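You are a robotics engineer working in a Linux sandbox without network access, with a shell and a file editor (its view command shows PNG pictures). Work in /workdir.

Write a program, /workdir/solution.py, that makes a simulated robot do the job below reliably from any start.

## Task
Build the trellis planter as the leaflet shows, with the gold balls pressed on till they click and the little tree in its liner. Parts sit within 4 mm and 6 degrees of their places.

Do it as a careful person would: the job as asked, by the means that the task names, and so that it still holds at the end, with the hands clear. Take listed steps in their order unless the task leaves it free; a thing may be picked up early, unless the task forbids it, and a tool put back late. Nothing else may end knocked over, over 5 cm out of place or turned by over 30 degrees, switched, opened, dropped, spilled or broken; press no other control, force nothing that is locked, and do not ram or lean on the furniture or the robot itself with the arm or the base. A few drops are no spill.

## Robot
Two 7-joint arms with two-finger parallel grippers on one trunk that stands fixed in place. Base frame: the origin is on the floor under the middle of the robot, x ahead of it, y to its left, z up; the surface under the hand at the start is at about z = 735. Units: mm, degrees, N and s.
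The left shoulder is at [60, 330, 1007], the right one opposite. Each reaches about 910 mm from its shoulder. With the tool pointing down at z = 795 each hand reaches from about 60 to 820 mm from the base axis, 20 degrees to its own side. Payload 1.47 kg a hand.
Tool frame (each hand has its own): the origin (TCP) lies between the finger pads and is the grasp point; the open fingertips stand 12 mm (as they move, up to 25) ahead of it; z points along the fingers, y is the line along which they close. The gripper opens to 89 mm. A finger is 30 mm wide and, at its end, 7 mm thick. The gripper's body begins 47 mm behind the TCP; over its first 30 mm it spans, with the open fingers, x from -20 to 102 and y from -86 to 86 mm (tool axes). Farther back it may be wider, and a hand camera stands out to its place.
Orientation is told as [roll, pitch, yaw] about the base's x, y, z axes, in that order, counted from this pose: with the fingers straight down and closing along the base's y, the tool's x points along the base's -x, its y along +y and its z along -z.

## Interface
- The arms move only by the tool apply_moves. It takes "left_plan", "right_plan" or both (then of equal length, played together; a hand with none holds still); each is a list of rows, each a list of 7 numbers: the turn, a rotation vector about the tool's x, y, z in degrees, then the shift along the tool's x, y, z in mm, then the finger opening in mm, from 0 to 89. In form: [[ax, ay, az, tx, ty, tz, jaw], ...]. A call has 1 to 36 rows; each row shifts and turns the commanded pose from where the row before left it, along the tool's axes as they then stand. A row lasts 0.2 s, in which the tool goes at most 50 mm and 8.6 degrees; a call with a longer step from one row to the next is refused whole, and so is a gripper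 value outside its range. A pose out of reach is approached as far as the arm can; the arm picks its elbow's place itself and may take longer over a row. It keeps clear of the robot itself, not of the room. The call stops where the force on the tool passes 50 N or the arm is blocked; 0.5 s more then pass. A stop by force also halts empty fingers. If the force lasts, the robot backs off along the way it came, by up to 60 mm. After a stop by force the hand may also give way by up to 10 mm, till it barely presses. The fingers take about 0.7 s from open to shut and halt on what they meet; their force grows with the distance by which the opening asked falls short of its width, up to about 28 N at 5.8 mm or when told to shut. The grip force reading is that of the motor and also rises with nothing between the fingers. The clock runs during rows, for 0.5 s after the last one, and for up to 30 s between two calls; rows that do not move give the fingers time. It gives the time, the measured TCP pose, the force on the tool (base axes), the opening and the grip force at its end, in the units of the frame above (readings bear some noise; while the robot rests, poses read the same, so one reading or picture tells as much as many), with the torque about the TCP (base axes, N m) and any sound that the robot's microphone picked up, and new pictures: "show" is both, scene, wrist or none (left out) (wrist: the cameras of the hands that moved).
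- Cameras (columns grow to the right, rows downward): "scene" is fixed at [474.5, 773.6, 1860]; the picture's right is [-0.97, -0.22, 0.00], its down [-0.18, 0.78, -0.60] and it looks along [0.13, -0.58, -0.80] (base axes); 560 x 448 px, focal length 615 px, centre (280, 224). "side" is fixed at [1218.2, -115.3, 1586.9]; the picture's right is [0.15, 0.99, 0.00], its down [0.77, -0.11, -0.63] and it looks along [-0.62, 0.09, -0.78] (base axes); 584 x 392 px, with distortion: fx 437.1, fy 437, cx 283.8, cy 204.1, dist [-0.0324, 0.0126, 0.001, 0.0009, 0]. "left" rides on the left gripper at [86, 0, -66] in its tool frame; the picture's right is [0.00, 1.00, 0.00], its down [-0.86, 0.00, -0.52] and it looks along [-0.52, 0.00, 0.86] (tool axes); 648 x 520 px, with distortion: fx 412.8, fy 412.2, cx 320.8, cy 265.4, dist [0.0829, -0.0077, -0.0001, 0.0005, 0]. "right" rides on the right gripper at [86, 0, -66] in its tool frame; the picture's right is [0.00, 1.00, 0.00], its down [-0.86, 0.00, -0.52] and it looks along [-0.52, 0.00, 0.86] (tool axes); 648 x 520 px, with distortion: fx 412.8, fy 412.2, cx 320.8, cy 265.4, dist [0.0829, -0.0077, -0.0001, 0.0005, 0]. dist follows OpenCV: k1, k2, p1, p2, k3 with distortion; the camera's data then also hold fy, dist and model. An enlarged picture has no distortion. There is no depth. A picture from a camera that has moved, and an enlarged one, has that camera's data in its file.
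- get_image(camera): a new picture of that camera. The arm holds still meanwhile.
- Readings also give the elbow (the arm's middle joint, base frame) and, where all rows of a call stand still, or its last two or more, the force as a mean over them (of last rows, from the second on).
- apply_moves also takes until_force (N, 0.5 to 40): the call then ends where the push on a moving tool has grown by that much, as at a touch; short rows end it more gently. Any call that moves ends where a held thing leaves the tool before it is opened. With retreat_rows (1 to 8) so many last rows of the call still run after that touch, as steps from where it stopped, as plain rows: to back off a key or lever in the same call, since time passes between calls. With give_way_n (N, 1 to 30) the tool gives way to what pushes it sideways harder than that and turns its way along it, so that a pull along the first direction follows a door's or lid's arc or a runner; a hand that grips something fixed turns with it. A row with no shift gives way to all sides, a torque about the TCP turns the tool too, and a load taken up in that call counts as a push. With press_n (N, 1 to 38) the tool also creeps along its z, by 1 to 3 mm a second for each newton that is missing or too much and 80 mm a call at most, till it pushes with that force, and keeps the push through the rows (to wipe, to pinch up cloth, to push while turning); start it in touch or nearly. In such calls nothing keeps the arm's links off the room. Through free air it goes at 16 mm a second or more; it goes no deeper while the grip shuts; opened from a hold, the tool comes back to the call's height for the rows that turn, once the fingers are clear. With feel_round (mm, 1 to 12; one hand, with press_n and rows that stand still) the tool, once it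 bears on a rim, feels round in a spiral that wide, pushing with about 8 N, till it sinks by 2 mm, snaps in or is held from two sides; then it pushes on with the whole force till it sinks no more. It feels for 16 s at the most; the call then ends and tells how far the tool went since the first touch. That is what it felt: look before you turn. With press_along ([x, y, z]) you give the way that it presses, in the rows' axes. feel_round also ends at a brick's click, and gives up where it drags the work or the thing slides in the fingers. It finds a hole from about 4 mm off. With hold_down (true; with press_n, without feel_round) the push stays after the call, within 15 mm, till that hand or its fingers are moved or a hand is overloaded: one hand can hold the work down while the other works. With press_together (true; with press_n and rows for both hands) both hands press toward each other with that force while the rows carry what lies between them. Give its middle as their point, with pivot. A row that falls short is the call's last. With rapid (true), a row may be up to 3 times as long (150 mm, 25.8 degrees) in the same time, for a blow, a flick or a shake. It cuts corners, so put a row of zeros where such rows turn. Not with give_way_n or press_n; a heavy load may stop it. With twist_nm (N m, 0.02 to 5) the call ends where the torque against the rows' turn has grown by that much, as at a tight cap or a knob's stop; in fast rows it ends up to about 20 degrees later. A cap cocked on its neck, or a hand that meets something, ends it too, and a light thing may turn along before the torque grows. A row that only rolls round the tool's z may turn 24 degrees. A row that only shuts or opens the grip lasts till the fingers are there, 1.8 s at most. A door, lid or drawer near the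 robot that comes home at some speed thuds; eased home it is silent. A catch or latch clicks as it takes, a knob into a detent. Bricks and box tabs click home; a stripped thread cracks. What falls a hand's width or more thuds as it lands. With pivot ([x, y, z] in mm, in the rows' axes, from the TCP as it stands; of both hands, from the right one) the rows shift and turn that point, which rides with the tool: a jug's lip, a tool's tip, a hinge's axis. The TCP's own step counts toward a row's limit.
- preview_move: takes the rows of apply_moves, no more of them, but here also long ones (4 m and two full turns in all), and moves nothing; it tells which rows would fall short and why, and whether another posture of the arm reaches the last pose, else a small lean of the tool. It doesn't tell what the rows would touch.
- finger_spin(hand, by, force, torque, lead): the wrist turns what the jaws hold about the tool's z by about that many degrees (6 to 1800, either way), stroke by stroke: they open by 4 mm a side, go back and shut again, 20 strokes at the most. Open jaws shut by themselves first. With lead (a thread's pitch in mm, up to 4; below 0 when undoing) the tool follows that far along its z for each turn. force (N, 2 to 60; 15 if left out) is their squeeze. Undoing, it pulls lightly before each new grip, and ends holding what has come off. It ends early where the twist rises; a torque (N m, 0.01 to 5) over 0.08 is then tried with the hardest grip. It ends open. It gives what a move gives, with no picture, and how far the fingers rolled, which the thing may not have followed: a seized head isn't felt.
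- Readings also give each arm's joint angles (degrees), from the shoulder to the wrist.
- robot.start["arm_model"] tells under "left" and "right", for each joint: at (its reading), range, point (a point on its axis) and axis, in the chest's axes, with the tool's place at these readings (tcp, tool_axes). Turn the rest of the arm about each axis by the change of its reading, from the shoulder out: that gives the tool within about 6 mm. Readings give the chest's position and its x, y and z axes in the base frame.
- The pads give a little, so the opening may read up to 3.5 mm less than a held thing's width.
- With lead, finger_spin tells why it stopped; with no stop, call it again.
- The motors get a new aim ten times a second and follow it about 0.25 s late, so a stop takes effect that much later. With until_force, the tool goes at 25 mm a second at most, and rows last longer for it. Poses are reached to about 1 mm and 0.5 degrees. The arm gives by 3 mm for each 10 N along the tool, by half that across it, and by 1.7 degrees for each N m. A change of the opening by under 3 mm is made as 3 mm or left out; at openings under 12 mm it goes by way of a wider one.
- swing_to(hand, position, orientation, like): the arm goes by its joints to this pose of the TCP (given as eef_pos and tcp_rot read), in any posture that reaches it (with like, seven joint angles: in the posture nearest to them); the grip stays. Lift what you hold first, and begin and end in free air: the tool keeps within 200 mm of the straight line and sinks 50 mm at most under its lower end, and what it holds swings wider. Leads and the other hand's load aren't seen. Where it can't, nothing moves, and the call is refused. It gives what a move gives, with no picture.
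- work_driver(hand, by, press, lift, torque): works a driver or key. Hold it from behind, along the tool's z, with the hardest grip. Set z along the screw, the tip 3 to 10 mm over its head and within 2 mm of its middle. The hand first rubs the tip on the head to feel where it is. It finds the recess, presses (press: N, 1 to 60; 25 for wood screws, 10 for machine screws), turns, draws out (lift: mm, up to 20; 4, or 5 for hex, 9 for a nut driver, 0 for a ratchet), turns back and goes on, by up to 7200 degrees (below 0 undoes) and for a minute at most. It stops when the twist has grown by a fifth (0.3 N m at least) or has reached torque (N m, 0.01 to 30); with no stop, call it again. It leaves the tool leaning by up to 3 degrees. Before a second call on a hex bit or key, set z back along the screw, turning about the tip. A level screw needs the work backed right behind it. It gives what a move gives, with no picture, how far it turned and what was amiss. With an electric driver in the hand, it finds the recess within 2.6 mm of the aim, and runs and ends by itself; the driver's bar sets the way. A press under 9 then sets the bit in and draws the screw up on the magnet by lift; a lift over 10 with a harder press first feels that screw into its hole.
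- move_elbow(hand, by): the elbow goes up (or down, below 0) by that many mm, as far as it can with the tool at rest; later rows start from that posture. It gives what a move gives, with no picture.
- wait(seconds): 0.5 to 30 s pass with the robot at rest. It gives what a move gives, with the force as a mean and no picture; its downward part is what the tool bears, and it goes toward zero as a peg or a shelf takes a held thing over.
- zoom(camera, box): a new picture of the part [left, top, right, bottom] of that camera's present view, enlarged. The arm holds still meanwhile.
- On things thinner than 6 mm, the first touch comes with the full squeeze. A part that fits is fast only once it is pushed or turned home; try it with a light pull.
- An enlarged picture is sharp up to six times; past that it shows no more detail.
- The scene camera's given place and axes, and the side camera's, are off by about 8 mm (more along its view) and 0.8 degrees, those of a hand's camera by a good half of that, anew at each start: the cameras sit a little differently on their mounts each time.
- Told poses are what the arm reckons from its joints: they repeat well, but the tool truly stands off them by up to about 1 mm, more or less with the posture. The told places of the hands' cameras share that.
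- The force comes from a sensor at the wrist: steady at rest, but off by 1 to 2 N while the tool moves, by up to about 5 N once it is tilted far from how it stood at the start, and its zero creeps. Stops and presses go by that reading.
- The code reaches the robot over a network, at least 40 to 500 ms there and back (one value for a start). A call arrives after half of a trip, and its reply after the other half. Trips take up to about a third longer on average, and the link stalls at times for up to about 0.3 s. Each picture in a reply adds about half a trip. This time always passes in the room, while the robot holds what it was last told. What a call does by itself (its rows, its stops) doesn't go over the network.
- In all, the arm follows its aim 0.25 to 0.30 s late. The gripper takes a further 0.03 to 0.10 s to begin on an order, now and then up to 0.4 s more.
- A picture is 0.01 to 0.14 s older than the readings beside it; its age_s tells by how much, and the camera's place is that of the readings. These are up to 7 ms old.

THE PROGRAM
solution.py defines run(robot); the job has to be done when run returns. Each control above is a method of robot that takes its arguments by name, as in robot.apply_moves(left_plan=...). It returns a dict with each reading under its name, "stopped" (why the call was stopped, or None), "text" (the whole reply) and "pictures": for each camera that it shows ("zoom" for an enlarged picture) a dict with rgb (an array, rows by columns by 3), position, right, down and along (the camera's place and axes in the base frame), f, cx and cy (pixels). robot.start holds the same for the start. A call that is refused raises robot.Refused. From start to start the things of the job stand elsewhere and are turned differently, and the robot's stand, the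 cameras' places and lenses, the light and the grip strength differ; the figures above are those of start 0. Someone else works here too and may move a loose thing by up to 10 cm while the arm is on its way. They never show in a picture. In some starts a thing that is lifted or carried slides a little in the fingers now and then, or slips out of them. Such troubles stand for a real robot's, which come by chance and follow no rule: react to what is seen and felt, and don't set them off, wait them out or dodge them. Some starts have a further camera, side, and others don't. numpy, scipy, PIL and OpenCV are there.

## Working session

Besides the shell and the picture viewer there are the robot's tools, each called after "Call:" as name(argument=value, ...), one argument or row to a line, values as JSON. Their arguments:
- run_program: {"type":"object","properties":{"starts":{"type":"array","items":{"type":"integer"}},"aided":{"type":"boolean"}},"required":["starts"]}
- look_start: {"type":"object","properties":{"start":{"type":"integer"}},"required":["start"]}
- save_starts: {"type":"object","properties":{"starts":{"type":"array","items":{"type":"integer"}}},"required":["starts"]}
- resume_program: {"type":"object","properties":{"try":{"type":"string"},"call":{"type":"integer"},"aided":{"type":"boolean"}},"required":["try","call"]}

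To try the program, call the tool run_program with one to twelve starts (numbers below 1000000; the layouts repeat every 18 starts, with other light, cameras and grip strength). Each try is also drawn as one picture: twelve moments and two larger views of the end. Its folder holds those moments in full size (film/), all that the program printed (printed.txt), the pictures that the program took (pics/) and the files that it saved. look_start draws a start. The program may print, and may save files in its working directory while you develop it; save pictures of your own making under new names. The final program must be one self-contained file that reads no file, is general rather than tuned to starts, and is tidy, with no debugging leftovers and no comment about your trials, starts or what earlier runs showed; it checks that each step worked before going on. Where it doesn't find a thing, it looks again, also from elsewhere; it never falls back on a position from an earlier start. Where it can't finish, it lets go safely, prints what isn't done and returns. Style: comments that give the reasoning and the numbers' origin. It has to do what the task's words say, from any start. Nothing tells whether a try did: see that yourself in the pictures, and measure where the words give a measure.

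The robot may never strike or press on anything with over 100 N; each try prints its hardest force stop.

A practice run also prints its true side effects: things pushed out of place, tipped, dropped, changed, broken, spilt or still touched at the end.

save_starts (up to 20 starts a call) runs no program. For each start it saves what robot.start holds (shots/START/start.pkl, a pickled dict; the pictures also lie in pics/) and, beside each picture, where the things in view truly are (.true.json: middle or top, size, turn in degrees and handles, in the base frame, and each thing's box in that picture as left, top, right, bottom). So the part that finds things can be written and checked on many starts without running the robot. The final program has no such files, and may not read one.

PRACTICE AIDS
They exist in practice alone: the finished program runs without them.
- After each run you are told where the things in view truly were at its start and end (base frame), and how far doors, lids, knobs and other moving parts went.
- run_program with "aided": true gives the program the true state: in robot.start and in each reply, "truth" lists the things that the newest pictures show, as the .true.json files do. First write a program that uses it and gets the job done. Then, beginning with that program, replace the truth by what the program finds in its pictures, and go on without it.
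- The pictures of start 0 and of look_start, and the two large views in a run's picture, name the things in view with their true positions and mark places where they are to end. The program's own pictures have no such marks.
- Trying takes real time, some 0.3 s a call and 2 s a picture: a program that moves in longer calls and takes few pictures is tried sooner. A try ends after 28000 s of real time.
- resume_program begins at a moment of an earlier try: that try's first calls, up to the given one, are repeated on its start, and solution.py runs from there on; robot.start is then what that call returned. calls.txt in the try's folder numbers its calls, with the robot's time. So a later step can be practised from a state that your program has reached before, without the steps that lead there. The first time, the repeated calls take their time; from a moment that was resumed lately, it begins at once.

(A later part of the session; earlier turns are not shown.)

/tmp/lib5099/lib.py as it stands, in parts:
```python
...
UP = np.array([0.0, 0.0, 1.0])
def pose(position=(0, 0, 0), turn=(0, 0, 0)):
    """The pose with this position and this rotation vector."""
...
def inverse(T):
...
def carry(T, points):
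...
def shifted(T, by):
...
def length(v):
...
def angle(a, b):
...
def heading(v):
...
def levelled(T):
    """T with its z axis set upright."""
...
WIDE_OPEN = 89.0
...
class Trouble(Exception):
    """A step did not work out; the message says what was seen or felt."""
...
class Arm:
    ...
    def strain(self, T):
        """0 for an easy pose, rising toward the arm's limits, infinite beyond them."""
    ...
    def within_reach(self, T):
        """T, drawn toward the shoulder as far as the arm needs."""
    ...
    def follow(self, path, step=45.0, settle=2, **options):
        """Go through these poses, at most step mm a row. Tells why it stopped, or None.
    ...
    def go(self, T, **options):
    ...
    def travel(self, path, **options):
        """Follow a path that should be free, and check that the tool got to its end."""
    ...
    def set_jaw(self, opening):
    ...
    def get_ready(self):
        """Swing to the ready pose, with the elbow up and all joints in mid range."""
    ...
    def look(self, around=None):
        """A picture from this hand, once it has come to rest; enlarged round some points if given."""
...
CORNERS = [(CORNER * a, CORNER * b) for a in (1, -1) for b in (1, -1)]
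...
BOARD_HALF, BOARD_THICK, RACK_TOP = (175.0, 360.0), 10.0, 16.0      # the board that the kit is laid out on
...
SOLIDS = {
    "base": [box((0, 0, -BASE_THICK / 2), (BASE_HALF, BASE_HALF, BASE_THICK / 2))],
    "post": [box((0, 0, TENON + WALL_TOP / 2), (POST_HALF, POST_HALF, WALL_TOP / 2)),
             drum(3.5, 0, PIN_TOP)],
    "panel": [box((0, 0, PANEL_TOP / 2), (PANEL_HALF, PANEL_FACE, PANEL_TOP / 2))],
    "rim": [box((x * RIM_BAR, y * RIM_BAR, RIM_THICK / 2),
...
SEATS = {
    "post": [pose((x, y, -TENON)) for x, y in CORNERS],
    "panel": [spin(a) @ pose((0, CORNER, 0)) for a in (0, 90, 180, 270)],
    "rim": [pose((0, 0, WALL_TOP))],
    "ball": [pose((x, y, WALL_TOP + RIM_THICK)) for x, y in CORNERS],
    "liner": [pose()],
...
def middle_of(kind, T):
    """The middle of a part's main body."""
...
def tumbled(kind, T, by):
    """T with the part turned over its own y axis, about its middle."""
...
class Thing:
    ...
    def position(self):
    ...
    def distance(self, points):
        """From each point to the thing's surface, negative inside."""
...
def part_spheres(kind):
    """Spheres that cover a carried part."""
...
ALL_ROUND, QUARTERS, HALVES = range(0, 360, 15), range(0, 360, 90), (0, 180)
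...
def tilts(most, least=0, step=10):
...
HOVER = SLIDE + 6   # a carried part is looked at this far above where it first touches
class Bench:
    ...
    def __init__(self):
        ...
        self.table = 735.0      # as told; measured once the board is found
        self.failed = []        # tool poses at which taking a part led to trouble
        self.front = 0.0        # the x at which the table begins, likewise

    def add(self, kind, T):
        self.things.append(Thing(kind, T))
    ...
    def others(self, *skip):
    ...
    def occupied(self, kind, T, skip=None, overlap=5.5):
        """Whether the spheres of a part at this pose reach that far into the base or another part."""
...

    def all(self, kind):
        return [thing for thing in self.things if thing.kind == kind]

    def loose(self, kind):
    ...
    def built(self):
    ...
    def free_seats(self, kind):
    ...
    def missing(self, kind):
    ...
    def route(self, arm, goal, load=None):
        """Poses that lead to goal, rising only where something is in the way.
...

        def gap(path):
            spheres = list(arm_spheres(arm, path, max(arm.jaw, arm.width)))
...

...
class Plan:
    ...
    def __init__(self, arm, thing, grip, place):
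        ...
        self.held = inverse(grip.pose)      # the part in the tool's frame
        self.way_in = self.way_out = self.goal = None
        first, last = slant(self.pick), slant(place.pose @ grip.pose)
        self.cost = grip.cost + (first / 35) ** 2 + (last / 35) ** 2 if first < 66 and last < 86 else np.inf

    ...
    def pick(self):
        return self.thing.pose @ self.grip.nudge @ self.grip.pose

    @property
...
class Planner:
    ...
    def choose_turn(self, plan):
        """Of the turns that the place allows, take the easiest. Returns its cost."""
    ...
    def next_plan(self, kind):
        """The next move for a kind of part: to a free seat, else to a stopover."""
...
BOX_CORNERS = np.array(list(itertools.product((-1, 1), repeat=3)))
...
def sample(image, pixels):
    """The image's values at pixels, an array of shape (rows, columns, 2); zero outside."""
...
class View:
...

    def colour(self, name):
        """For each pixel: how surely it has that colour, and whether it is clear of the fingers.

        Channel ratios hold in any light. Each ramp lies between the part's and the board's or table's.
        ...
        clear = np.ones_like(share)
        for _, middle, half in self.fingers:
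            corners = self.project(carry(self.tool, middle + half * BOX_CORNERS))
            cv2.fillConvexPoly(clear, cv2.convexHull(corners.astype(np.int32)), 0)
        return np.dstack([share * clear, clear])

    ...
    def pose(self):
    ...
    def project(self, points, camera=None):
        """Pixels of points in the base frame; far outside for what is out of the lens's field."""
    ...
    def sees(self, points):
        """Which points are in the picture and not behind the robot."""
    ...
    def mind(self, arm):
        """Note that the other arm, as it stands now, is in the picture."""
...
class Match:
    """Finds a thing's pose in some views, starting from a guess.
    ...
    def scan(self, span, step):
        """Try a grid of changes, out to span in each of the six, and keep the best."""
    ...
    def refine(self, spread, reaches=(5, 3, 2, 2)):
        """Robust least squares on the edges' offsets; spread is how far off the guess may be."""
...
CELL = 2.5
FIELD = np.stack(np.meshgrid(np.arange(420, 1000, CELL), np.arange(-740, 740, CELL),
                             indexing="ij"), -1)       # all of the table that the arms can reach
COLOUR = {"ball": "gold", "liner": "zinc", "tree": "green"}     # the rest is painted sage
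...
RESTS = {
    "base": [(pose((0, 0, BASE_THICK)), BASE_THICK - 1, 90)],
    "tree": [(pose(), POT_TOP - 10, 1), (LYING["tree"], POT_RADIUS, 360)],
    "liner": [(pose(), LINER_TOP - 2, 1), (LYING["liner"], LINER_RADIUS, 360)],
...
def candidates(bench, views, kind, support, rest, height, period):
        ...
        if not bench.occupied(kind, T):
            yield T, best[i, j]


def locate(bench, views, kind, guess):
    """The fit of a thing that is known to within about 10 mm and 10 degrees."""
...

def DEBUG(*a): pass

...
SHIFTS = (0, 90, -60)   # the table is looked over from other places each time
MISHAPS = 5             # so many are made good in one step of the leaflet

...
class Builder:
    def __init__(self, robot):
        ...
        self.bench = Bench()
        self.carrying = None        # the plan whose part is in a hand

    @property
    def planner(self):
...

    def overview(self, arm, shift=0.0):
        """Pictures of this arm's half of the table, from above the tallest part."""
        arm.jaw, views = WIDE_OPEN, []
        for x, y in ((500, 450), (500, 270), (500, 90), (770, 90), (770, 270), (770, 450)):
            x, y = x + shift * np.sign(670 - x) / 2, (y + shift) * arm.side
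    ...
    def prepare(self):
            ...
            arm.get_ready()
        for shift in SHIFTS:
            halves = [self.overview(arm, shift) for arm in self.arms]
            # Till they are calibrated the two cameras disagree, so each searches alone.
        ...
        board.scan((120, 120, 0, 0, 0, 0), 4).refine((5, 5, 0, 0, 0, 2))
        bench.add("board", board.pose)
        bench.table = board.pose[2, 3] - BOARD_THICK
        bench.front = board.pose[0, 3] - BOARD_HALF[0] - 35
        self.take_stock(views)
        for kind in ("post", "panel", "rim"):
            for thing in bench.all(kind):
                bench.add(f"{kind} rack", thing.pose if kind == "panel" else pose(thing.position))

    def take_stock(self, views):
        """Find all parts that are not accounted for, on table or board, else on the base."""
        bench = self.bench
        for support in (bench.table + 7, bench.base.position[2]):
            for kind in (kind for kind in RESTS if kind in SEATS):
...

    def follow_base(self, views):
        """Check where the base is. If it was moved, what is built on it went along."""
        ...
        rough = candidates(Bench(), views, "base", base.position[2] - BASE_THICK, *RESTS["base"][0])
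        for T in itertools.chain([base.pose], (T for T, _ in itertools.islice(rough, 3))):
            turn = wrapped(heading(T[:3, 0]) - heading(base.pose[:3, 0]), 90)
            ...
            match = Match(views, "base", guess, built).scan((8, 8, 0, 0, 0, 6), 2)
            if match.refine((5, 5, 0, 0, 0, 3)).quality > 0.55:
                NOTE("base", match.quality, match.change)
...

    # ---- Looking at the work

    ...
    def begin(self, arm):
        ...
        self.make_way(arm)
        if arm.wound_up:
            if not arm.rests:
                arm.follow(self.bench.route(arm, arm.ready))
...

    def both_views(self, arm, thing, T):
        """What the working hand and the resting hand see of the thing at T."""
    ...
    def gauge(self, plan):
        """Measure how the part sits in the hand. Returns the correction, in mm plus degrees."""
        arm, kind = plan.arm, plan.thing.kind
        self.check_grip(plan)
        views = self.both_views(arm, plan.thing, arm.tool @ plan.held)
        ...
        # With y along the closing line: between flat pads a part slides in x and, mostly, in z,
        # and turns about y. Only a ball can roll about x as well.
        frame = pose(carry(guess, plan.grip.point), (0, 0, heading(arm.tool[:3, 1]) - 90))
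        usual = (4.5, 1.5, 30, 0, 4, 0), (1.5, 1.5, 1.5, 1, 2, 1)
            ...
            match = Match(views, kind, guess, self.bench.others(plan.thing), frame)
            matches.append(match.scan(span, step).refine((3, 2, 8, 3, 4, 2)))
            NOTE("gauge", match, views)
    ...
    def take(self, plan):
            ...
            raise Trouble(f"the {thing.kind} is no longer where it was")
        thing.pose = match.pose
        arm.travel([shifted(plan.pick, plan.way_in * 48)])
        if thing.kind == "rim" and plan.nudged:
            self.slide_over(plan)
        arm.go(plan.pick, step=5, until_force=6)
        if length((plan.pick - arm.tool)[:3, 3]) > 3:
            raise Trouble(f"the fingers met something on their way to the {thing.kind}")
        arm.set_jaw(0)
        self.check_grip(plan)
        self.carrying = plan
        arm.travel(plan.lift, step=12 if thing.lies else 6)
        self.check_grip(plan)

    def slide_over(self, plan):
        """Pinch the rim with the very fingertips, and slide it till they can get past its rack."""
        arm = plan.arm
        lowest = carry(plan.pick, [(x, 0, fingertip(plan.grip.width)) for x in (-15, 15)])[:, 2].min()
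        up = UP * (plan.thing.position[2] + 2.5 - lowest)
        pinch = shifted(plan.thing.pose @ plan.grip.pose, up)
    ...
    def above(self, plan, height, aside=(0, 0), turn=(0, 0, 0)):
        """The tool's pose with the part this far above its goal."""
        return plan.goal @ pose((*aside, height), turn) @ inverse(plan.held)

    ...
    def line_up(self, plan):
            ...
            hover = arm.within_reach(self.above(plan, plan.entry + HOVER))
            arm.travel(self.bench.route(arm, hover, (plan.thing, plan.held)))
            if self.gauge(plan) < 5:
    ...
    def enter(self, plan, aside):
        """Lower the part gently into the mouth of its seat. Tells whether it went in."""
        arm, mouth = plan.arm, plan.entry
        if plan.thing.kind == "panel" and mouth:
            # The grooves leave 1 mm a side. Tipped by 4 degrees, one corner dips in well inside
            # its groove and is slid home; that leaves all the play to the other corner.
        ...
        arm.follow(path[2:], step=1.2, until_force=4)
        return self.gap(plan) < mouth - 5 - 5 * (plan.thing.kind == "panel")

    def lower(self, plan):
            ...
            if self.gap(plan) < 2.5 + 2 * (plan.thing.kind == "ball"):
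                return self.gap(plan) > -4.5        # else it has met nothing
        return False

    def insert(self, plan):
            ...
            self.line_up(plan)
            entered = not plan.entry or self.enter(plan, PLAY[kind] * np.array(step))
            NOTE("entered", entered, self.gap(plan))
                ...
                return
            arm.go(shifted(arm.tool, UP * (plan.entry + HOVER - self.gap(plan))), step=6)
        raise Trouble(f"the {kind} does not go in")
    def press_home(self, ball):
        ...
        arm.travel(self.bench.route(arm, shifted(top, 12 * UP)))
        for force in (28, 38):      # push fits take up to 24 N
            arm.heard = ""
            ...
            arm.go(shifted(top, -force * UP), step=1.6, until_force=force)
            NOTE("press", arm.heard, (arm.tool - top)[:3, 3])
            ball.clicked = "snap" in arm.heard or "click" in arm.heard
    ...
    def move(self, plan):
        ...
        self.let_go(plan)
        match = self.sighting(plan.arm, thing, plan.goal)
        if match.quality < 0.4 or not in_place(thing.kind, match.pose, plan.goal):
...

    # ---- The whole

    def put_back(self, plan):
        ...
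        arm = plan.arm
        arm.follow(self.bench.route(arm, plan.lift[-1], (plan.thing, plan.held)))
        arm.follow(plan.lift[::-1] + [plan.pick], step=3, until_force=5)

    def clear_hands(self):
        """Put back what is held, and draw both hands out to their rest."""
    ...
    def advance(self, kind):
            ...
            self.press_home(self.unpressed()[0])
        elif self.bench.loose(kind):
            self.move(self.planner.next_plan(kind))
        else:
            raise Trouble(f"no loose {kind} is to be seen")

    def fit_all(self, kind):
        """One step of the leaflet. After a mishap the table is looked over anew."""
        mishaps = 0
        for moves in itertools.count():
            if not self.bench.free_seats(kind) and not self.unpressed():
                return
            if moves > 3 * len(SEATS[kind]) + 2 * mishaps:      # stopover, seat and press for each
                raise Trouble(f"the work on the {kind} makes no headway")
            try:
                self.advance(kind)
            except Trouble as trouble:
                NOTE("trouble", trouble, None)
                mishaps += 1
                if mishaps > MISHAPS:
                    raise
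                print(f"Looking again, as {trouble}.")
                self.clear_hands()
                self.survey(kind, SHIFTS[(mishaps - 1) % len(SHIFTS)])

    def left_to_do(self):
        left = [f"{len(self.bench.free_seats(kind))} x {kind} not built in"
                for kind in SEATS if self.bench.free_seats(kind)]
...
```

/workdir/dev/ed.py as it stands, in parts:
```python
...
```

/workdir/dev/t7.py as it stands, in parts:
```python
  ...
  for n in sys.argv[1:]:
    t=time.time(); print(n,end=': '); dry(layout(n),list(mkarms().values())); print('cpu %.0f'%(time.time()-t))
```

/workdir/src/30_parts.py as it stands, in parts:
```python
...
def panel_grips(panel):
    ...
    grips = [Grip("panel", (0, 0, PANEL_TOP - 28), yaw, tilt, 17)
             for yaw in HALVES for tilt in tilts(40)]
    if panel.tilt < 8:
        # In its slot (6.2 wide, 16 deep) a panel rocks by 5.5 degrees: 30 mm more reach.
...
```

```bash
cd /workdir/dev && python3 - <<'E'
from ed import *
sub(K,"""             for yaw in HALVES for tilt in tilts(40)]
    if panel.tilt < 8:""","""             for yaw in HALVES for tilt in tilts(40, step=4)]
    if panel.tilt < 8:""")
E
(python3 t7.py 6 1 5 9 > /tmp/o1 2>&1 &  python3 t7.py 10 11 16 17 > /tmp/o2 2>&1; wait); cat /tmp/o1 /tmp/o2
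```

```text
6: po r 0/0 7.6; po r 0/0 7.6; po r 0/0 7.6; po r 0/0 7.6; pa l 3/3 8.9; pa l 9/7 9.3n6; pa r 15/15 10.2; pa l 24/23 14.0n6; ri r 14/14 13.8n0; ba l 0/0 10.1; ba r 19/19 12.4; ba l 19/19 13.2; ba*>spot[638.1 322.6] l 19/58 18.6 d6; ba l 29/29 13.9; li r 0/0 14.1; tr r 19/19 6.3; cpu 28
1: po r 0/0 7.6; po l 9/9 7.8; po r 9/9 7.8; po l 9/9 8.9; pa l 0/0 8.9; pa l 0/0 8.9; pa l 3/3 9.0; pa l 6/3 10.9n6; ri l 14/14 14.0n0; ba l 0/0 10.1; ba l 0/0 10.1; ba l 0/0 10.1; ba l 9/9 11.4; li>spot[ 750. -180.] r 19/19 11.5; li r 0/0 15.2; tr l 19/19 6.3; cpu 22
5: po l 0/0 7.6; po r 0/0 7.6; po r 9/9 7.8; po l 19/19 8.5; pa l 0/0 8.9; pa l 0/0 8.9; pa l 3/3 9.0; pa l 6/3 10.9n6; ri l 14/14 14.0n0; ba l 0/0 10.1; ba l 0/0 10.1; ba l 0/0 10.1; ba l 9/9 11.4; li>spot[ 750. -210.] r 19/19 11.9; li r 0/0 15.2; tr l 19/19 6.3; cpu 26
9: po r 0/0 7.6; po r 0/0 7.6; po r 0/0 7.6; po r 9/9 8.0; pa l 0/0 8.9; pa l 0/0 8.9; pa l 7/7 9.1; pa l 13/11 11.8n6; ri l 19/19 15.9n0; ba l 0/0 10.1; ba l 0/0 11.1; ba l 9/9 11.4; ba l 19/19 13.5; li r 0/0 14.2; tr r 9/9 5.8; cpu 24
10: po r 0/0 7.6; po l 0/0 7.6; po r 9/9 7.8; po r 9/9 7.8; pa l 0/0 8.9; pa l 0/0 8.9; pa l 3/3 9.0; pa l 6/3 10.9n6; ri l 14/14 14.0n0; ba l 0/0 10.1; ba l 0/0 10.1; ba r 9/9 11.6; ba l 0/0 12.4; li r 0/0 15.2; tr r 19/19 6.9; cpu 26
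11: po r 0/0 7.6; po r 0/0 7.6; po r 9/9 8.0; po r 29/29 10.1; pa l 0/0 8.9; pa l 0/0 8.9; pa l 7/7 9.1; pa l 13/11 11.8n6; ri r 19/19 15.0n0; ba l 0/0 10.1; ba l 0/0 10.1; ba l 9/9 11.4; ba l 29/29 14.1; li>spot[ 750. -250.] r 19/19 11.5; li r 0/0 14.1; tr r 9/9 5.8; cpu 33
16: po r 0/0 7.6; po r 0/0 7.6; po r 9/9 7.8; po r 29/29 11.0; pa l 0/0 8.9; pa l 0/0 8.9; pa l 3/3 9.0; pa l 13/11 11.1n6; ri l 19/19 14.4n0; ba l 0/0 10.1; ba l 0/0 10.1; ba l 0/0 10.1; ba l 29/29 13.7; li>spot[ 750. -140.] r 19/19 11.5; li r 0/0 14.5; tr r 19/19 6.3; cpu 29
17: po l 0/0 7.6; po r 0/0 7.6; po l 9/9 7.8; po r 9/9 7.8; pa l 0/0 8.9; pa l 0/0 8.9; pa l 3/3 9.0; pa l 6/3 10.9n6; ri l 14/14 14.0n0; ba l 0/0 10.1; ba l 0/0 10.1; ba l 0/0 10.1; ba l 29/29 13.7; li l 0/0 14.9; tr*>spot[ 714.  -337.5] r 28/59 13.2 d12; tr r 19/19 6.3; cpu 19
```

```bash
cd /workdir && ls runs/011_start26 | grep -v pkl; grep -H TROUBLE runs/0{06,07,08,09,11}_*/log.txt | sed 's/runs.//;s/.log.txt:TROUBLE//' | cut -c1-130 | grep -v "practice drop" | awk '{k=$1" "$3" "$4" "$5" "$6" "$7; if(!(k in s)){s[k]=1; print}}' | head -70
```

```text
calls.txt
film
film.png
log.txt
pics
printed.txt
solution.py
007_start0 380 the right arm did not arrive: it fell short
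007_start0 446 the left arm did not arrive: it fell short
007_start0 489 no loose ball is to be seen
007_start1 409 the left arm did not arrive: it fell short
007_start1 453 no loose ball is to be seen
008_start2 469 the liner is not where it was put
008_start2 1055 the liner is not to be seen in the hand
008_start3 227 the panel is not where it was put
008_start3 499 the tree is not to be seen in the hand
008_start4 392 the ball is not to be seen in the hand
008_start4 512 the liner is not where it was put
008_start5 361 the ball is not to be seen in the hand
008_start5 640 the fingers read 0.0 mm, which is no liner
008_start6 382 the part slipped out of the fingers
008_start6 438 the ball is not to be seen in the hand
008_start7 2753 the liner is not to be seen in the hand
008_start7 6038 the liner is no longer where it was
009_start1 224 the part slipped out of the fingers
009_start1 290 no loose panel is to be seen
009_start11 456 the part slipped out of the fingers
009_start11 498 no loose tree is to be seen
009_start15 143 no loose post is to be seen
009_start15 493 the part slipped out of the fingers
009_start15 535 neither hand can take a ball from where it is
009_start3 444 the right arm did not arrive: it fell short
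009_start6 631 the tree does not go in
009_start6 868 the tree is not to be seen in the hand
009_start8 578 the tree does not go in
011_start18 265 the right arm did not arrive: it fell short
011_start20 209 the right arm did not arrive: it fell short
011_start23 229 the post does not go in
011_start23 761 the liner does not go in
011_start26 373 the left arm did not arrive: it fell short
011_start27 259 the fingers met something on their way to the panel
011_start27 411 the base is no longer where it was
011_start32 199 the post does not go in
011_start32 447 the panel does not go in
011_start34 351 the left arm did not arrive: it fell short
011_start34 458 the base is no longer where it was
011_start34 702 the tree is not where it was put
011_start35 457 the part slipped out of the fingers
011_start35 573 the tree is not where it was put
```

```bash
cd /workdir && cat > dev/t18.py <<'E'
"""things that moved while not handled"""
import pickle,glob,sys,numpy as np
for r in sys.argv[1:]:
    known={}
    for f in sorted(glob.glob(r+'/*.pkl')):
        d=pickle.load(open(f,'rb'))
        if not isinstance(d,dict): continue
        for v in d['views']:
            for t in v['truth']:
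                c=np.array(t['centre']); L=known.setdefault(t['name'],[])
                if not any(np.linalg.norm(c-x)<8 for x in L):
                    if L and 'stock' not in f[-12:] or (L and int(f.split('/')[-1][:4])>100):
                        if d.get('kind','#') not in t['name'] or '_pre_' in f: print(r[5:],f.split('/')[-1][:-4],t['name'],c.round(),'nearest earlier',min(L,key=lambda x:np.linalg.norm(c-x)).round())
                    L.append(c)
E
python3 dev/t18.py runs/011_start{21,26,35,18,23,25,34} runs/009_start{3,6,8} runs/008_start{3,4} | grep -v stock | head -40
```

```text
011_start34 0654_gauge_tree grooved post [587. 123. 819.] nearest earlier [592. 115. 832.]
011_start34 0654_gauge_tree grooved post [652. 220. 819.] nearest earlier [654. 214. 832.]
011_start34 0654_gauge_tree trellis panel [636.  91. 816.] nearest earlier [640.  85. 823.]
011_start34 0654_gauge_tree trellis panel [619. 172. 816.] nearest earlier [622. 165. 829.]
011_start34 0654_gauge_tree trellis panel [700. 188. 816.] nearest earlier [703. 184. 823.]
011_start34 0654_gauge_tree planter rim [668. 139. 871.] nearest earlier [676. 132. 888.]
011_start34 0654_gauge_tree ball finial [596. 212. 756.] nearest earlier [602. 202. 756.]
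011_start34 0654_gauge_tree ball finial [654. 107. 778.] nearest earlier [656. 100. 784.]
011_start34 0686_gauge_tree grooved post [683.  59. 819.] nearest earlier [689.  53. 820.]
011_start34 0686_gauge_tree ball finial [662.  97. 778.] nearest earlier [656. 100. 784.]
009_start6 1142_gauge_tree zinc liner [ 610. -105.  827.] nearest earlier [ 617. -110.  827.]
```

```bash
cd /workdir && python3 dev/t18.py runs/011_start{20,27,28,30,32} runs/009_start{1,11,15} runs/008_start{2,5,6}  | cut -c1-130| head -30; grep -n -B3 -A3 "TROUBLE 458" runs/011_start34/log.txt | sed 's/ q \[[^]]*\]//' | cut -c1-160;  grep -h "TROUBLE\|PLAN\|DROP" runs/011_start34/log.txt | cut -c1-120 | tail -22
```

```text
011_start20 0142_stock grooved post [673. -68. 819.] nearest earlier [ 560. -182.  813.]
011_start20 0142_stock zinc liner [ 791. -159.  805.] nearest earlier [ 705. -164.  805.]
011_start20 0200_stock grooved post [568. -98. 837.] nearest earlier [557. -69. 859.]
011_start20 0200_stock grooved post [ 567. -214.  837.] nearest earlier [ 560. -234.  813.]
011_start20 0200_stock grooved post [ 682. -215.  821.] nearest earlier [ 567. -214.  837.]
011_start20 0200_stock planter base [ 616. -156.  766.] nearest earlier [615. -10. 756.]
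011_start20 0253_stock grooved post [551. -97. 837.] nearest earlier [568. -98. 837.]
011_start20 0253_stock grooved post [ 578. -210.  837.] nearest earlier [ 567. -214.  837.]
011_start20 0253_stock grooved post [ 687. -215.  813.] nearest earlier [ 682. -215.  821.]
011_start20 0253_stock planter base [ 611. -142.  766.] nearest earlier [ 616. -156.  766.]
011_start20 0304_stock grooved post [622. -97. 785.] nearest earlier [673. -68. 819.]
011_start20 0357_stock grooved post [ 574. -419.  755.] nearest earlier [ 560. -338.  813.]
011_start27 0253_stock trellis panel [674. 244. 794.] nearest earlier [683. 270. 794.]
011_start27 0301_stock trellis panel [689. 244. 763.] nearest earlier [674. 244. 794.]
011_start27 0456_stock grooved post [703.  69. 819.] nearest earlier [673.  48. 819.]
011_start27 0456_stock grooved post [588.  77. 819.] nearest earlier [557.  48. 819.]
011_start27 0456_stock grooved post [696. -46. 819.] nearest earlier [673. -68. 819.]
011_start27 0456_stock grooved post [580. -39. 819.] nearest earlier [557. -68. 819.]
011_start27 0456_stock trellis panel [584.  19. 816.] nearest earlier [557.  -9. 816.]
011_start27 0456_stock trellis panel [718. 263. 763.] nearest earlier [689. 244. 763.]
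011_start27 0456_stock trellis panel [788. 286. 794.] nearest earlier [799. 270. 794.]
011_start27 0456_stock trellis panel [727. 264. 768.] nearest earlier [718. 263. 763.]
011_start27 0456_stock planter rim [819.   4. 763.] nearest earlier [794. -10. 763.]
011_start27 0456_stock zinc liner [ 766. -142.  805.] nearest earlier [ 750. -159.  805.]
011_start27 0456_stock silk box tree [ 692. -296.  853.] nearest earlier [ 685. -317.  853.]
011_start27 0456_stock ball finial [700. 191. 761.] nearest earlier [662. 169. 761.]
011_start27 0456_stock ball finial [767. 139. 761.] nearest earlier [731. 121. 761.]
011_start27 0456_stock ball finial [561. 127. 761.] nearest earlier [528.  97. 761.]
011_start27 0456_stock ball finial [839. 113. 761.] nearest earlier [806. 100. 761.]
011_start27 0456_stock planter base [642.  15. 756.] nearest earlier [615. -10. 756.]
361-453 ap r 916 8  [771.7 -111.3 900.9] [-0.2 19.4 -164.6] F [0.1 1.0 -1.5] w 6.3 28.0  
362-454 ap r 920 17  [707.7 -155.0 894.5] [0.0 19.6 -90.0] F [-0.3 1.1 -1.4] w 6.3 27.6  
363-  watch q 0.11 n 63 [ 0.  -4.   0.5]
364:TROUBLE 458 the base is no longer where it was
365-459 ap r 927 17  [771.2 -112.2 901.5] [-0.4 20.2 -164.8] F [0.1 1.1 -1.2] w 6.3 28.0  
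366-460 ap r 930 14 until=5 [771.9 -111.3 871.3] [-0.1 19.7 -164.7] F [-0.4 1.2 0.2] w 6.3 27.8  
367-461 ap r 932 1  [771.8 -111.2 870.4] [0.4 19.6 -164.5] F [0.0 1.4 0.3] w 15.9 0.1  
PLAN panel left [797.3 320.5 745.2] tilt 1 -> [672.1  40.8 766.3] grip 10 cost 4.9 nudged
PLAN rim left [793.2  41.  759. ] tilt 0 -> [614.1  40.7 866.3] grip 20 cost 8.7 nudged
PLAN ball left [587.2 280.9 745.7] tilt 0 -> [672.1  98.8 875.3] grip 0 cost 4.2 
DROP
TROUBLE 297 practice drop
PLAN ball left [729.3 201.  745.5] tilt 1 -> [556.1  98.7 875.3] grip 0 cost 4.3 
TROUBLE 351 the left arm did not arrive: it fell short
PLAN ball left [589.3 278.5 745. ] tilt 0 -> [672.1  98.8 875.3] grip 0 cost 4.4 
DROP
TROUBLE 404 practice drop
PLAN liner right [ 787.2 -151.3  744.9] tilt 0 -> [ 749.1 -150.1  744.3] grip 20 cost 5.8 
TROUBLE 458 the base is no longer where it was
PLAN liner right [ 786.  -150.7  744.6] tilt 0 -> [629.3 -29.9 744.3] grip 20 cost 5.8 
PLAN liner left [628.8 -30.8 742.4] tilt 0 -> [667.  136.7 766.3] grip 0 cost 7.0 
DROP
TROUBLE 545 practice drop
PLAN tree right [ 643.6 -284.2  744.2] tilt 0 -> [667.  136.7 770.8] grip 30 cost 2.4 
DROP
TROUBLE 600 practice drop
PLAN tree left [ 647.8 -127.2  744.7] tilt 0 -> [669.7 140.1 770.8] grip 20 cost 0.7 
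TROUBLE 702 the tree is not where it was put
PLAN tree left [666.2 145.8 766.9] tilt 0 -> [666.9 139.8 770.8] grip 10 cost 0.2 
```

```bash
cd /workdir/dev && python3 - <<'E'
from ed import *
sub(J,"MISHAPS = 5 ","MISHAPS = 6 ")
sub(P,"""        return self.thing.pose @ self.grip.nudge @ self.grip.pose
""","""        return self.thing.pose @ self.grip.nudge @ inverse(self.held)
""")
sub(P,"""        self.failed = []        # tool poses at which taking a part led to trouble
        self.front = 0.0        # the x at which the table begins, likewise
""","""        self.front = 0.0        # the x at which the table begins, likewise
        self.failed = []        # tool poses at which taking a part did not work
""")
between(J,"    def overview(","        for x, y in ((500, 450)",'''    def overview(self, arm, shift):
        """Pictures of this arm's half of the table, from above the tallest part."""
        arm.jaw, views = WIDE_OPEN, []
        arm.get_ready()
''')
between(J,'        bench.add("board", board.pose)\n',"    def follow_base",'''        bench.add("board", board.pose)
        bench.add("pegs", board.pose)
        bench.table = board.pose[2, 3] - BOARD_THICK
        bench.front = board.pose[0, 3] - BOARD_HALF[0] - 35
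        take_stock(bench, views)
        if not bench.complete:
            self.survey("post")
        for kind in ("post", "panel", "rim"):       # these parts start out in their racks
            for thing in bench.all(kind):
                bench.add(f"{kind} rack", levelled(thing.pose) if kind == "panel" else pose(thing.position))

''')
between(J,"            if match.refine((5, 5, 0, 0, 0, 3)).quality > 0.55:","    # ---- Looking at the work",'''            if match.refine((5, 5, 0, 0, 0, 3)).quality > 0.62:
                NOTE("base", match.quality, match.change)
                # A smaller change is within the error of these views.
                if np.abs(carry(match.pose - base.pose, [(x, y, 0) for x, y in CORNERS])).max() > 1.5:
                    base.pose = match.pose
                    for thing in bench.built():
                        thing.pose = base.pose @ thing.seat
                return True
        return False

    def survey(self, kind):
        """Look the table over till every part is found. One of this kind may have landed in a seat."""
        bench = self.bench
        bench.things = bench.others(*(thing for other in SEATS for thing in bench.loose(other)))
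        base_seen = False
        for shift in itertools.islice(self.shifts, len(SHIFTS)):
            views = [view for arm in self.arms for view in self.overview(arm, shift)]
            base_seen = base_seen or self.follow_base(views)
            for seat in bench.free_seats(kind) if base_seen else ():
                goal = bench.base.pose @ seat
                match = locate(views, kind, goal, bench.others())
                DEBUG("seat " + kind, match.quality > 0.6, match.quality, match.pose, 0, match.count)
                if match.quality > 0.6 and bench.missing(kind) and not bench.doubled(kind, match.pose):
                    bench.add(kind, match.pose).seat = seat if in_place(kind, match.pose, goal) else None
            take_stock(bench, views)
            if base_seen and bench.complete:
                break
        if not base_seen:
            raise Trouble("the base is not to be seen standing on the table")

''')
between(J,"        if arm.wound_up:\n            if not arm.rests:","    def both_views",'''        if arm.wound_up and not arm.rests:
            arm.follow(self.bench.route(arm, arm.ready))
        if arm.wound_up or arm.rests:
            arm.get_ready()

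    def check_neighbours(self, plan, view):
        """Parts are carried low, so nothing near their way may have been moved."""
        bench = self.bench
        views = [view, self.make_way(plan.arm).look()]
        views[1].mind(plan.arm)
        way = np.linspace(plan.thing.position, plan.goal[:3, 3], 10)
        for thing in bench.others(plan.thing, *bench.built()):
            if thing.kind in SEATS and thing.distance(way).min() < 200:
                matches = [Match([view], thing.kind, thing.pose, bench.others(thing))
                           .scan((6, 6, 0, 0, 0, 0), 2).refine((3, 3, 3, 0, 0, 3), (3, 2)) for view in views]
                NOTE("near", thing, matches)
                if max([match.quality for match in matches if match.count > 50], default=1) < 0.2:
                    raise Trouble(f"a {thing.kind} has been moved")

''')
sub(J,"matches.append(match.scan(span, step).refine((3, 2, 8, 3, 4, 2)))","matches.append(match.scan(span, step).refine((3, 2, 8, 3, 4, 2 * (kind != \"post\"))))")
sub(J,"""        # and turns about y. Only a ball can roll about x as well.
""","""        # and turns about y. Only a ball can roll about x as well. The pads tell how a slim post
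        # is turned about z better than the pictures do.
""")
between(J,"        thing.pose = match.pose\n        arm.travel([shifted(plan.pick","    def slide_over",'''        thing.pose = match.pose
        self.check_neighbours(plan, view)
        bench.failed.append(plan.pick)
        arm.travel([shifted(plan.pick, plan.way_in * 48)])
        if thing.kind == "rim" and plan.grip.nudge[:3, 3].any():
            self.slide_over(plan)
        arm.go(plan.pick, step=5, until_force=6)
        if length((plan.pick - arm.tool)[:3, 3]) > 3:
            raise Trouble(f"the fingers met something on their way to the {thing.kind}")
        arm.set_jaw(0)
        if not (thing.kind == "panel" and thing.fallen):    # that one lies askew till it is lifted
            self.check_grip(plan)
        self.carrying = plan
        arm.travel([plan.lifted], step=6)
        self.check_grip(plan)
        bench.failed.pop()

''')
between(J,"        return plan.goal @ pose((*aside, height), turn)","    def gap(",'''        level = pose(plan.goal[:3, 3], (0, 0, heading(plan.goal[:3, 1]) - 90))
        return level @ pose((*aside, height), turn) @ inverse(level) @ plan.goal @ inverse(plan.held)

''')
between(J,"        arm = plan.arm\n        for _ in range(3):","            arm.travel(self.bench.route(arm, hover",'''        arm, entry = plan.arm, plan.place.entry
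        for _ in range(3):
            if arm.strain(self.above(plan, entry)) == np.inf:       # it has turned in the hand
                self.planner.choose_turn(plan)
            hover = arm.within_reach(self.above(plan, entry + HOVER))
''')
sub(J,'''        arm, mouth = plan.arm, plan.entry
        if plan.thing.kind == "panel" and mouth:
''','''        arm, mouth = plan.arm, plan.place.entry
        if plan.in_grooves:
''')
sub(J,'mouth - 5 - 5 * (plan.thing.kind == "panel")','mouth - (10 if plan.in_grooves else 5)')
sub(J,'''                return self.gap(plan) > -4.5        # else it has met nothing
        return False
''','''                break
        # Below its goal it has met nothing. A panel that binds near its end slides on once it is free.
        return -4.5 < self.gap(plan) < (30 if plan.in_grooves else 6)
''')
sub(P,'''        self.way_in = self.way_out = self.goal = None
''','''        self.way_in = self.way_out = self.goal = None
        self.in_grooves = thing.kind == "panel" and place.is_seat
''')
sub(J,'''        arm, kind = plan.arm, plan.thing.kind
        for step in SEARCH:''','''        arm, kind, entry = plan.arm, plan.thing.kind, plan.place.entry
        for step in SEARCH:''')
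sub(J,"entered = not plan.entry or","entered = not entry or")
sub(J,"UP * (plan.entry + HOVER - self.gap(plan))","UP * (entry + HOVER - self.gap(plan))")
between(J,"        for force in (28, 38):","            NOTE(\"press\"",'''        for force in (25, 36):      # push fits take up to 24 N
            arm.heard = ""
            # The arm gives 1 mm for each newton, so the aim lies well below the ball's top.
            arm.go(shifted(top, -1.5 * force * UP), step=2, until_force=force)
''')
between(J,"        match = self.sighting(plan.arm, thing, plan.goal)","    # ---- The whole",'''        if plan.place.is_seat:
            match = self.sighting(plan.arm, thing, plan.goal)
        else:       # it may lean or roll a little
            views = self.both_views(plan.arm, thing, plan.goal)
            match = locate(views, thing.kind, plan.goal, self.bench.others(thing))
            NOTE("inspect", match, views)
        if match.quality < 0.4 or plan.place.is_seat and not in_place(thing.kind, match.pose, plan.goal):
            raise Trouble(f"the {thing.kind} is not where it was put")
        thing.pose = match.pose
        if plan.place.is_seat:
            thing.pose, thing.seat = plan.goal, inverse(self.bench.base.pose) @ plan.goal

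''')
between(J,"        arm.follow(self.bench.route(arm, plan.lift[-1]","    def clear_hands",'''        over = arm.within_reach(shifted(plan.lifted, UP * HOVER))
        arm.follow(self.bench.route(arm, over, (plan.thing, plan.held)))
        arm.follow([plan.lifted, plan.pick], step=3, until_force=5)

''')
between(J,"        elif self.bench.loose(kind):","    def left_to_do",'''        else:
            self.move(self.planner.next_plan(kind))

    def fit_all(self, kind):
        """One step of the leaflet. After a mishap the table is looked over anew."""
        mishaps = 0
        for moves in itertools.count():
            if not self.bench.free_seats(kind) and not self.unpressed():
                return
            if not self.bench.loose(kind) and not self.unpressed():
                raise Trouble(f"no loose {kind} is to be seen from anywhere")
            if moves > 3 * (len(SEATS[kind]) + mishaps):        # stopover, seat and press for each
                raise Trouble(f"the work on the {kind} makes no headway")
            try:
                self.advance(kind)
            except Trouble as trouble:
                NOTE("trouble", trouble, None)
                mishaps += 1
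                if mishaps > MISHAPS:
                    raise
                print(f"Looking again, as {trouble}.")
                self.clear_hands()
                self.survey(kind)

''')
sub(J,'''        self.carrying = None        # the plan whose part is in a hand
''','''        self.carrying = None        # the plan whose part is in a hand
        self.shifts = itertools.cycle(SHIFTS)
''')
sub(J,'''        for shift in SHIFTS:
            halves''','''        for shift in itertools.islice(self.shifts, len(SHIFTS)):
            halves''')
sub(P,'''    def all(self, kind):''','''    def doubled(self, kind, T):
        """Whether a part of this kind is known at this place already."""
        return any(length(middle_of(kind, T) - middle_of(kind, thing.pose)) < 15 for thing in self.all(kind))

    def all(self, kind):''')
E
cat t8.py t17.py
```

```text
from off import *
import lib
H={'post':68,'panel':49,'rim':4.5,'liner':60,'tree':108,'ball':16.5}
def vs(kind,T,views):
    c=carry(T,(0,0,H[kind])); tr=[t for v in views for t in v.truth if kind in t['name']]
    if not tr: return np.full(3,np.nan),np.nan
    t=min(tr,key=lambda t:length(t['centre']-c)); return c-t['centre'],t['tilt']
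if __name__=='__main__':
  fs=sorted(glob.glob('/workdir/runs/008_start*/*gauge_ball.pkl'))
  for f in fs:
    d=load(f); m=Match(d['views'],'ball',d['guess'],d['others'],d['frame']).scan((6,1,6,0,6,0),(1.5,1,1.5,1,2,1)).refine((3,1,3,2,4,2))
    e,t=vs('ball',m.pose,d['views']); print(f[-21:-15],'q %.2f'%m.quality,[len(e) for _,e in m.in_sight()],m.change,e,'tilt %.1f/%s'%(angle(m.pose[:3,2],UP),t),'guess err',vs('ball',d['guess'],d['views'])[0])
"""sheet of the parts that lie oddly in the surveys"""
from t8 import *
def odd(d):
    th={(t['name'],tuple(t['centre'])):t for v in d['views'] for t in v.truth}
    for t in th.values():
        k=next((k for k in H if k in t['name']),None)
        if k: yield k,t
ims=[]; cases=[]
for run in sys.argv[1:]:
    seen=[]
    for i,f in enumerate(sorted(glob.glob(run+'/*stock.pkl'))):
        d=load(f)
        for k,t in odd(d):
            c=np.array(t['centre'])
            new=all(length(c-s)>8 for s in seen); seen.append(c)
            built=any(length(carry(x.pose,(0,0,H[k]))-c)<5 for x in d['bench'].all(k))
            if i and new and not built and (t['tilt']>2 or k=='ball' and c[2]>800):
                vs_=[v for v in d['views'] if v.sees(c[None]+[[60,0,0],[-60,0,0],[0,60,0],[0,-60,0]]).all()]
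                if not vs_: print('unseen',f,k,c); continue
                v=min(vs_,key=lambda v:abs(angle(v.pose[:3,3]-c,UP)-25)); p=v.project(c)
                im=cv2.resize(cv2.getRectSubPix((255*(v.rgb/255.)**.7).astype(np.uint8),(250,250),tuple(p)),(300,300),interpolation=cv2.INTER_CUBIC)[::-1,::-1].copy()
                cv2.putText(im,'%d: %s %s z%d t%d'%(len(ims),f.split('start')[1][:-10],k,c[2],t['tilt']),(2,12),0,.45,(255,0,0)); ims.append(im); cases.append((f,k,t))
sheet(ims,'/tmp/a.png',6); pickle.dump(cases,open('/tmp/cases.pkl','wb'))
```

```bash
cd /workdir/dev && python3 - <<'E'
from ed import *
sub(J,"        bench.failed.append(plan.pick)\n","        bench.failed.append(plan.pick)      # till it has worked\n")
between(J,"        mishaps = 0\n        for moves in","    def left_to_do",'''        bench, mishaps, upset = self.bench, 0, False
        for moves in itertools.count():
            if not upset and not self.unpressed():
                if not bench.free_seats(kind):
                    return
                if not bench.loose(kind):
                    raise Trouble(f"no loose {kind} is to be seen from anywhere")
            if moves > 3 * len(SEATS[kind]) + 5 * mishaps:      # stopover, seat and press for each
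                raise Trouble(f"the work on the {kind} makes no headway")
            try:
                if upset:
                    self.clear_hands()
                    self.survey(kind)
                else:
                    self.advance(kind)
                upset = False
            except Trouble as trouble:
                NOTE("trouble", trouble, None)
                mishaps, upset = mishaps + 1, True
                if mishaps > MISHAPS:
                    raise
                print(f"Looking again, as {trouble}.")

''')
sub(V,'''    def colour(self, name):
        """For each pixel: how surely it has that colour, and whether it is clear of the fingers.
''','''    def colour(self, name, known=()):
        """For each pixel: how surely it has that colour, and whether fingers and known things leave it clear.
''')
between(V,"        for _, middle, half in self.fingers:","        return np.dstack([share",'''        for T, solids in [(self.tool, self.fingers)] + [(thing.pose, SOLIDS[thing.kind]) for thing in known]:
            for _, middle, half in solids:
                half = np.r_[[half[0]] * (3 - len(half)), half] + 2     # the box round any solid
                corners = self.project(carry(T, middle + half * BOX_CORNERS))
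                cv2.fillConvexPoly(clear, cv2.convexHull(corners.astype(np.int32)), 0)
''')
between(F,"def locate(","def DEBUG",'''def locate(views, kind, guess, others):
    """The fit of a thing that is known to within about 10 mm and 10 degrees."""
    middle = middle_of(kind, guess)
    match = Match([view for view in views if view.sees(middle[None])[0]], kind, guess,
                  others, pose(middle, (0, 0, heading(guess[:3, 1]) - 90)))
    if kind == "panel":     # it may lean in its slot; its frame would fit almost as well 8 mm higher
        return match.scan((6, 10, 0, 6, 0, 6), (2, 2, 1, 3, 1, 6)).refine((8, 8, 2, 3, 1, 8))
    match.scan((6, 6, 10, 0, 0, 6), (2, 2, 5, 1, 1, 6))
    if kind == "ball":      # only its small neck tells which way it lies
        match.scan((1.5, 1.5, 0, 0, 0, 60), (1.5, 1.5, 1, 1, 1, 10))
    return match.refine((8, 8, 8, 1, 1, 8), (6, 4, 3, 2, 2))


def accept(bench, kind, count, rated):
    """Add up to count of the best of these (quality, pose) to the bench."""
    found = []
    for quality, T in sorted(rated, key=lambda pair: -pair[0]):
        ok = quality > 0.55 and len(found) < count and not bench.occupied(kind, T)
        DEBUG(kind, ok, quality, T)
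        if ok:
            found.append(bench.add(kind, T))
    return found


def find(bench, views, kind, count, support):
    """Find up to count things of a kind that rest in a usual way at about that height."""
    rated = []
    for way in RESTS[kind]:
        for guess in itertools.islice(candidates(bench, views, kind, support, *way), count + 6):
            guess = shifted(guess, UP * (bench.support(middle_of(kind, guess)) - support))
            match = locate(views, kind, guess, bench.others())
            middle = middle_of(kind, match.pose)
            # A lying ball looks much like a standing one, but its middle is 9 mm lower.
            afloat = middle[2] - middle_of(kind, way[0])[2] - bench.support(middle)
            rated.append((match.quality - 0.2 * (kind == "ball" and abs(afloat) > 4.5), match.pose))
    return accept(bench, kind, count, rated)


def unexplained(bench, views, kind):
    """Points above the table, and how surely each has the part's colour without being a known thing."""
    colour = COLOUR.get(kind, "sage")
    alike = [thing for thing in bench.things if thing.kind in RESTS and COLOUR.get(thing.kind, "sage") == colour]
    points = np.stack([at_height(FIELD[::2, ::2], bench.table + z) for z in np.arange(0, 170, 2 * CELL)], 2)
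    total = sum(sample(cv2.GaussianBlur(view.colour(colour, alike), (0, 0), 2),
                       view.project(points.reshape(len(points), -1, 3))) for view in views)
    # Where no view is clear, as among the walls of the planter, it may or may not be.
    return points, ((total[..., 0] + 0.3) / (total[..., 1] + 0.6)).reshape(points.shape[:3]) ** 3


def strewn_poses(bench, views, kind):
    """Rough poses for a part that lies any way: random ones, shaken till they fill the colour."""
    points, volume = unexplained(bench, views, kind)
    middle = middle_of(kind, np.eye(4))
    body = part_spheres(kind)[:, :3] - middle
    random, count = np.random.default_rng(0), 400

    def filled(places, turns):
        cells = (body @ turns.as_matrix().transpose(0, 2, 1) + places[:, None] - points[0, 0, 0]) / (2 * CELL)
        return ndimage.map_coordinates(volume, cells.T, order=1).mean(0)

    weights = ndimage.gaussian_filter(volume, 2).ravel().astype(float) ** 4
    places = points.reshape(-1, 3)[random.choice(len(weights), count, p=weights / weights.sum())]
    turns = Rotation.from_quat(random.normal(size=(count, 4)))
    places -= turns.apply(random.choice(body, count))
    scores = filled(places, turns)
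    for size in np.geomspace(20, 1.5, 300):
        new_places = places + random.normal(0, size / 2, (count, 3))
        new_turns = Rotation.from_rotvec(random.normal(0, size, (count, 3)), degrees=True) * turns
        new_scores = filled(new_places, new_turns)
        better = (new_scores > scores)[:, None]
        places, scores = np.where(better, new_places, places), np.maximum(scores, new_scores)
        turns = Rotation.from_quat(np.where(better, new_turns.as_quat(), turns.as_quat()))
    clouds = []
    for i in np.argsort(-scores):
        cloud = turns[i].apply(body) + places[i]
        if all(np.linalg.norm(cloud[:, None] - other, axis=2).min(1).max() > 20 for other in clouds):
            clouds.append(cloud)
            yield pose(places[i], turns[i].as_rotvec(degrees=True)) @ pose(-middle)


def find_strewn(bench, views, kind):
    """Find parts that have fallen and lie on or against other things."""
    rated = []
    for rough in itertools.islice(strewn_poses(bench, views, kind), 4 + bench.missing(kind)):
        middle = middle_of(kind, rough)
        near = [view for view in views if view.sees(middle[None])[0]]
        for turn in QUARTERS if kind == "panel" else HALVES:    # its colour doesn't tell its ends apart
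            guess = tumbled(kind, rough, turn)
            match = Match(near, kind, guess, bench.others(), shifted(guess, middle - guess[:3, 3]))
            if kind == "post":
                match.scan((6, 6, 0, 0, 0, 45), (3, 3, 1, 1, 1, 15))
            for step in (3, 2):
                match.scan((3 * step,) * 3 + (0,) * 3, step).scan((0,) * 3 + (3 * step,) * 3, step)
            rated.append((match.refine((10,) * 6, (6, 4, 3, 2, 2)).quality, match.pose))
    accept(bench, kind, bench.missing(kind), rated)


def take_stock(bench, views):
    """Find all parts that are not accounted for: on table or board, on the base, else anywhere."""
    kinds = [kind for kind in RESTS if kind in SEATS]
    for support in (bench.table + 7, bench.base.position[2]):
        for kind in filter(bench.missing, kinds):
            find(bench, views, kind, bench.missing(kind), support)
    for kind in filter(bench.missing, kinds):
        find_strewn(bench, views, kind)


''')
sub(F,"yield T, best[i, j]","yield T")
sub(J,"itertools.chain([base.pose], (T for T, _ in itertools.islice(rough, 3)))","itertools.chain([base.pose], itertools.islice(rough, 3))")
sub(J,'DEBUG("seat " + kind, match.quality > 0.6, match.quality, match.pose, 0, match.count)','DEBUG("seat " + kind, match.quality > 0.6, match.quality, match.pose)')
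E
cat > t19.py <<'E'
"""offline: take_stock with strewn parts on saved stock pkls"""
from t8 import *
cases=pickle.load(open(os.environ.get('CASES','cases1.pkl'),'rb'))
ims=[]
for a in sys.argv[2:]:
    f=cases[int(a)][0] if a.isdigit() else a
    d=load(f); b=d['bench']; t=time.time(); out=[]
    if not b.all('pegs'): b.add('pegs',b.all('board')[0].pose)
    def dbg(kind,ok,q,T):
        e,tl=vs(kind,T,d['views']); mt=angle(T[:3,2],UP)
        if ok and (length(e)>3 or tl>3 or mt>3 or q<.7) or (not ok and q>.48 and length(e)>12):
            out.append('%s%s %.2f%s t%.0f/%s'%('' if ok else '!',kind[:2],q,str(np.round(e).astype(int)).replace(' ',''),mt,tl))
            if ok and (tl>3 or length(e)>3):
                c=middle_of(kind,T); v=min([v for v in d['views'] if v.sees(c[None])[0]],key=lambda v:length(v.project(c)-v.size/2)); ims.append(draw(v,[(kind,T,(255,0,0))],b.things,size=300))
    lib.DEBUG=dbg
    take_stock(b,d['views']); print(a,f[-17:-10],'; '.join(out),'MISSING',[k for k in SEATS if b.missing(k)],'cpu %.0f'%(time.time()-t))
    pickle.dump(b,open('/tmp/bench_%s.pkl'%a.replace('/','_')[-30:],'wb'))
if ims: sheet(ims,sys.argv[1],5)
E
python3 -c "
import pickle
for i,(f,k,t) in enumerate(pickle.load(open('cases1.pkl','rb'))):
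    if i in (0,1,6,7,8,9,10,11,12,13,14,15,16,17,18,19,20,47,52,53): print(i,f[-26:],k,t['centre'],t['tilt'])
"
(python3 t19.py /tmp/a.png 0 1 6 8 9 > /tmp/o1 2>&1 &  python3 t19.py /tmp/b.png 17 18 19 47 52 > /tmp/o2 2>&1; wait); cat /tmp/o1 /tmp/o2
```

```text
0 011_start18/0256_stock.pkl post [572.0, -461.0, 761.0] 109
1 011_start18/0256_stock.pkl post [563.0, -397.0, 760.0] 108
6 011_start20/0304_stock.pkl post [622.0, -97.0, 785.0] 86
7 011_start20/0357_stock.pkl post [574.0, -419.0, 755.0] 102
8 011_start25/0214_stock.pkl panel [534.0, 134.0, 750.0] 101
9 011_start25/0344_stock.pkl panel [615.0, -75.0, 778.0] 80
10 011_start27/0253_stock.pkl panel [674.0, 244.0, 794.0] 4
11 011_start27/0301_stock.pkl panel [689.0, 244.0, 763.0] 90
12 011_start27/0456_stock.pkl panel [718.0, 263.0, 763.0] 90
13 011_start27/0456_stock.pkl panel [788.0, 286.0, 794.0] 6
14 011_start27/0456_stock.pkl panel [727.0, 264.0, 768.0] 90
15 011_start28/0278_stock.pkl panel [678.0, 371.0, 802.0] 11
16 011_start28/0360_stock.pkl panel [687.0, 329.0, 763.0] 90
17 011_start28/0435_stock.pkl rim [547.0, 145.0, 821.0] 72
18 011_start30/0327_stock.pkl panel [813.0, 346.0, 762.0] 107
19 011_start30/0378_stock.pkl rim [765.0, 84.0, 768.0] 3
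20 011_start32/0770_stock.pkl ball [607.0, -18.0, 778.0] 87
47 011_start34/0590_stock.pkl liner [651.0, -1.0, 815.0] 19
52 /009_start1/0266_stock.pkl panel [669.0, 369.0, 763.0] 90
53 009_start15/0535_stock.pkl ball [618.0, 47.0, 756.0] 87
0 18/0256 li 0.63[000] t0/0; !po 0.48[-3297] t81/109 MISSING ['post'] cpu 26
1 18/0256 li 0.63[000] t0/0; !po 0.48[-3297] t81/109 MISSING ['post'] cpu 26
6 20/0304 li 0.69[001] t0/0; !ri 0.58[-24-11] t0/0; !ri 0.49[-30-11] t0/0; pa 0.78[301] t3/0 MISSING ['post'] cpu 27
8 25/0214 li 0.67[001] t0/0; pa 0.79[-400] t4/0; pa 0.77[300] t3/0; !ba 0.50[-197-697-13] t79/0; pa 0.62[144-3348] t47/0; !pa 0.61[144-3348] t133/0; !pa 0.61[156-333-4] t46/0; !pa 0.61[156-333-4] t134/0; !pa 0.57[162-359-11] t45/0; !pa 0.56[160-357-10] t135/0; !pa 0.51[151-338-2] t46/0; !pa 0.51[151-338-2] t134/0; !pa 0.48[160-358-13] t45/0 MISSING [] cpu 26
9 25/0344 li 0.68[001] t0/0 MISSING ['panel'] cpu 31
17 28/0435 li 0.67[001] t0/0; !pa 0.61[-17-3-23] t5/0; !pa 0.60[68-26] t4/0; !pa 0.54[-920-24] t1/0; ri 0.88[000] t72/72 MISSING ['panel'] cpu 32
18 30/0327 li 0.66[010] t0/0; !pa 0.49[-791534] t1/107; !pa 0.49[74-48-26] t5/0 MISSING ['panel'] cpu 19
19 30/0378 li 0.66[010] t0/0; !pa 0.66[-180-28] t6/0; !pa 0.49[1-11-26] t3/0; !pa 0.49[145-29546] t131/107; !pa 0.48[143-29544] t134/107; !pa 0.48[143-29544] t46/107; !pa 0.48[145-29546] t49/107 MISSING ['panel'] cpu 24
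47 34/0590 ba 0.83[-110] t79/79; ba 0.80[-33-3] t0/59; ba 0.59[-100] t80/81; ba 0.76[-165256112] t22/79; !ba 0.71[-166121113] t139/79; !ba 0.57[-162258119] t151/79 MISSING ['liner'] cpu 15
52 t1/0266 li 0.67[000] t0/0; !pa 0.68[-18-11-24] t5/0; pa 0.61[-2211-25] t1/0 MISSING [] cpu 17
```

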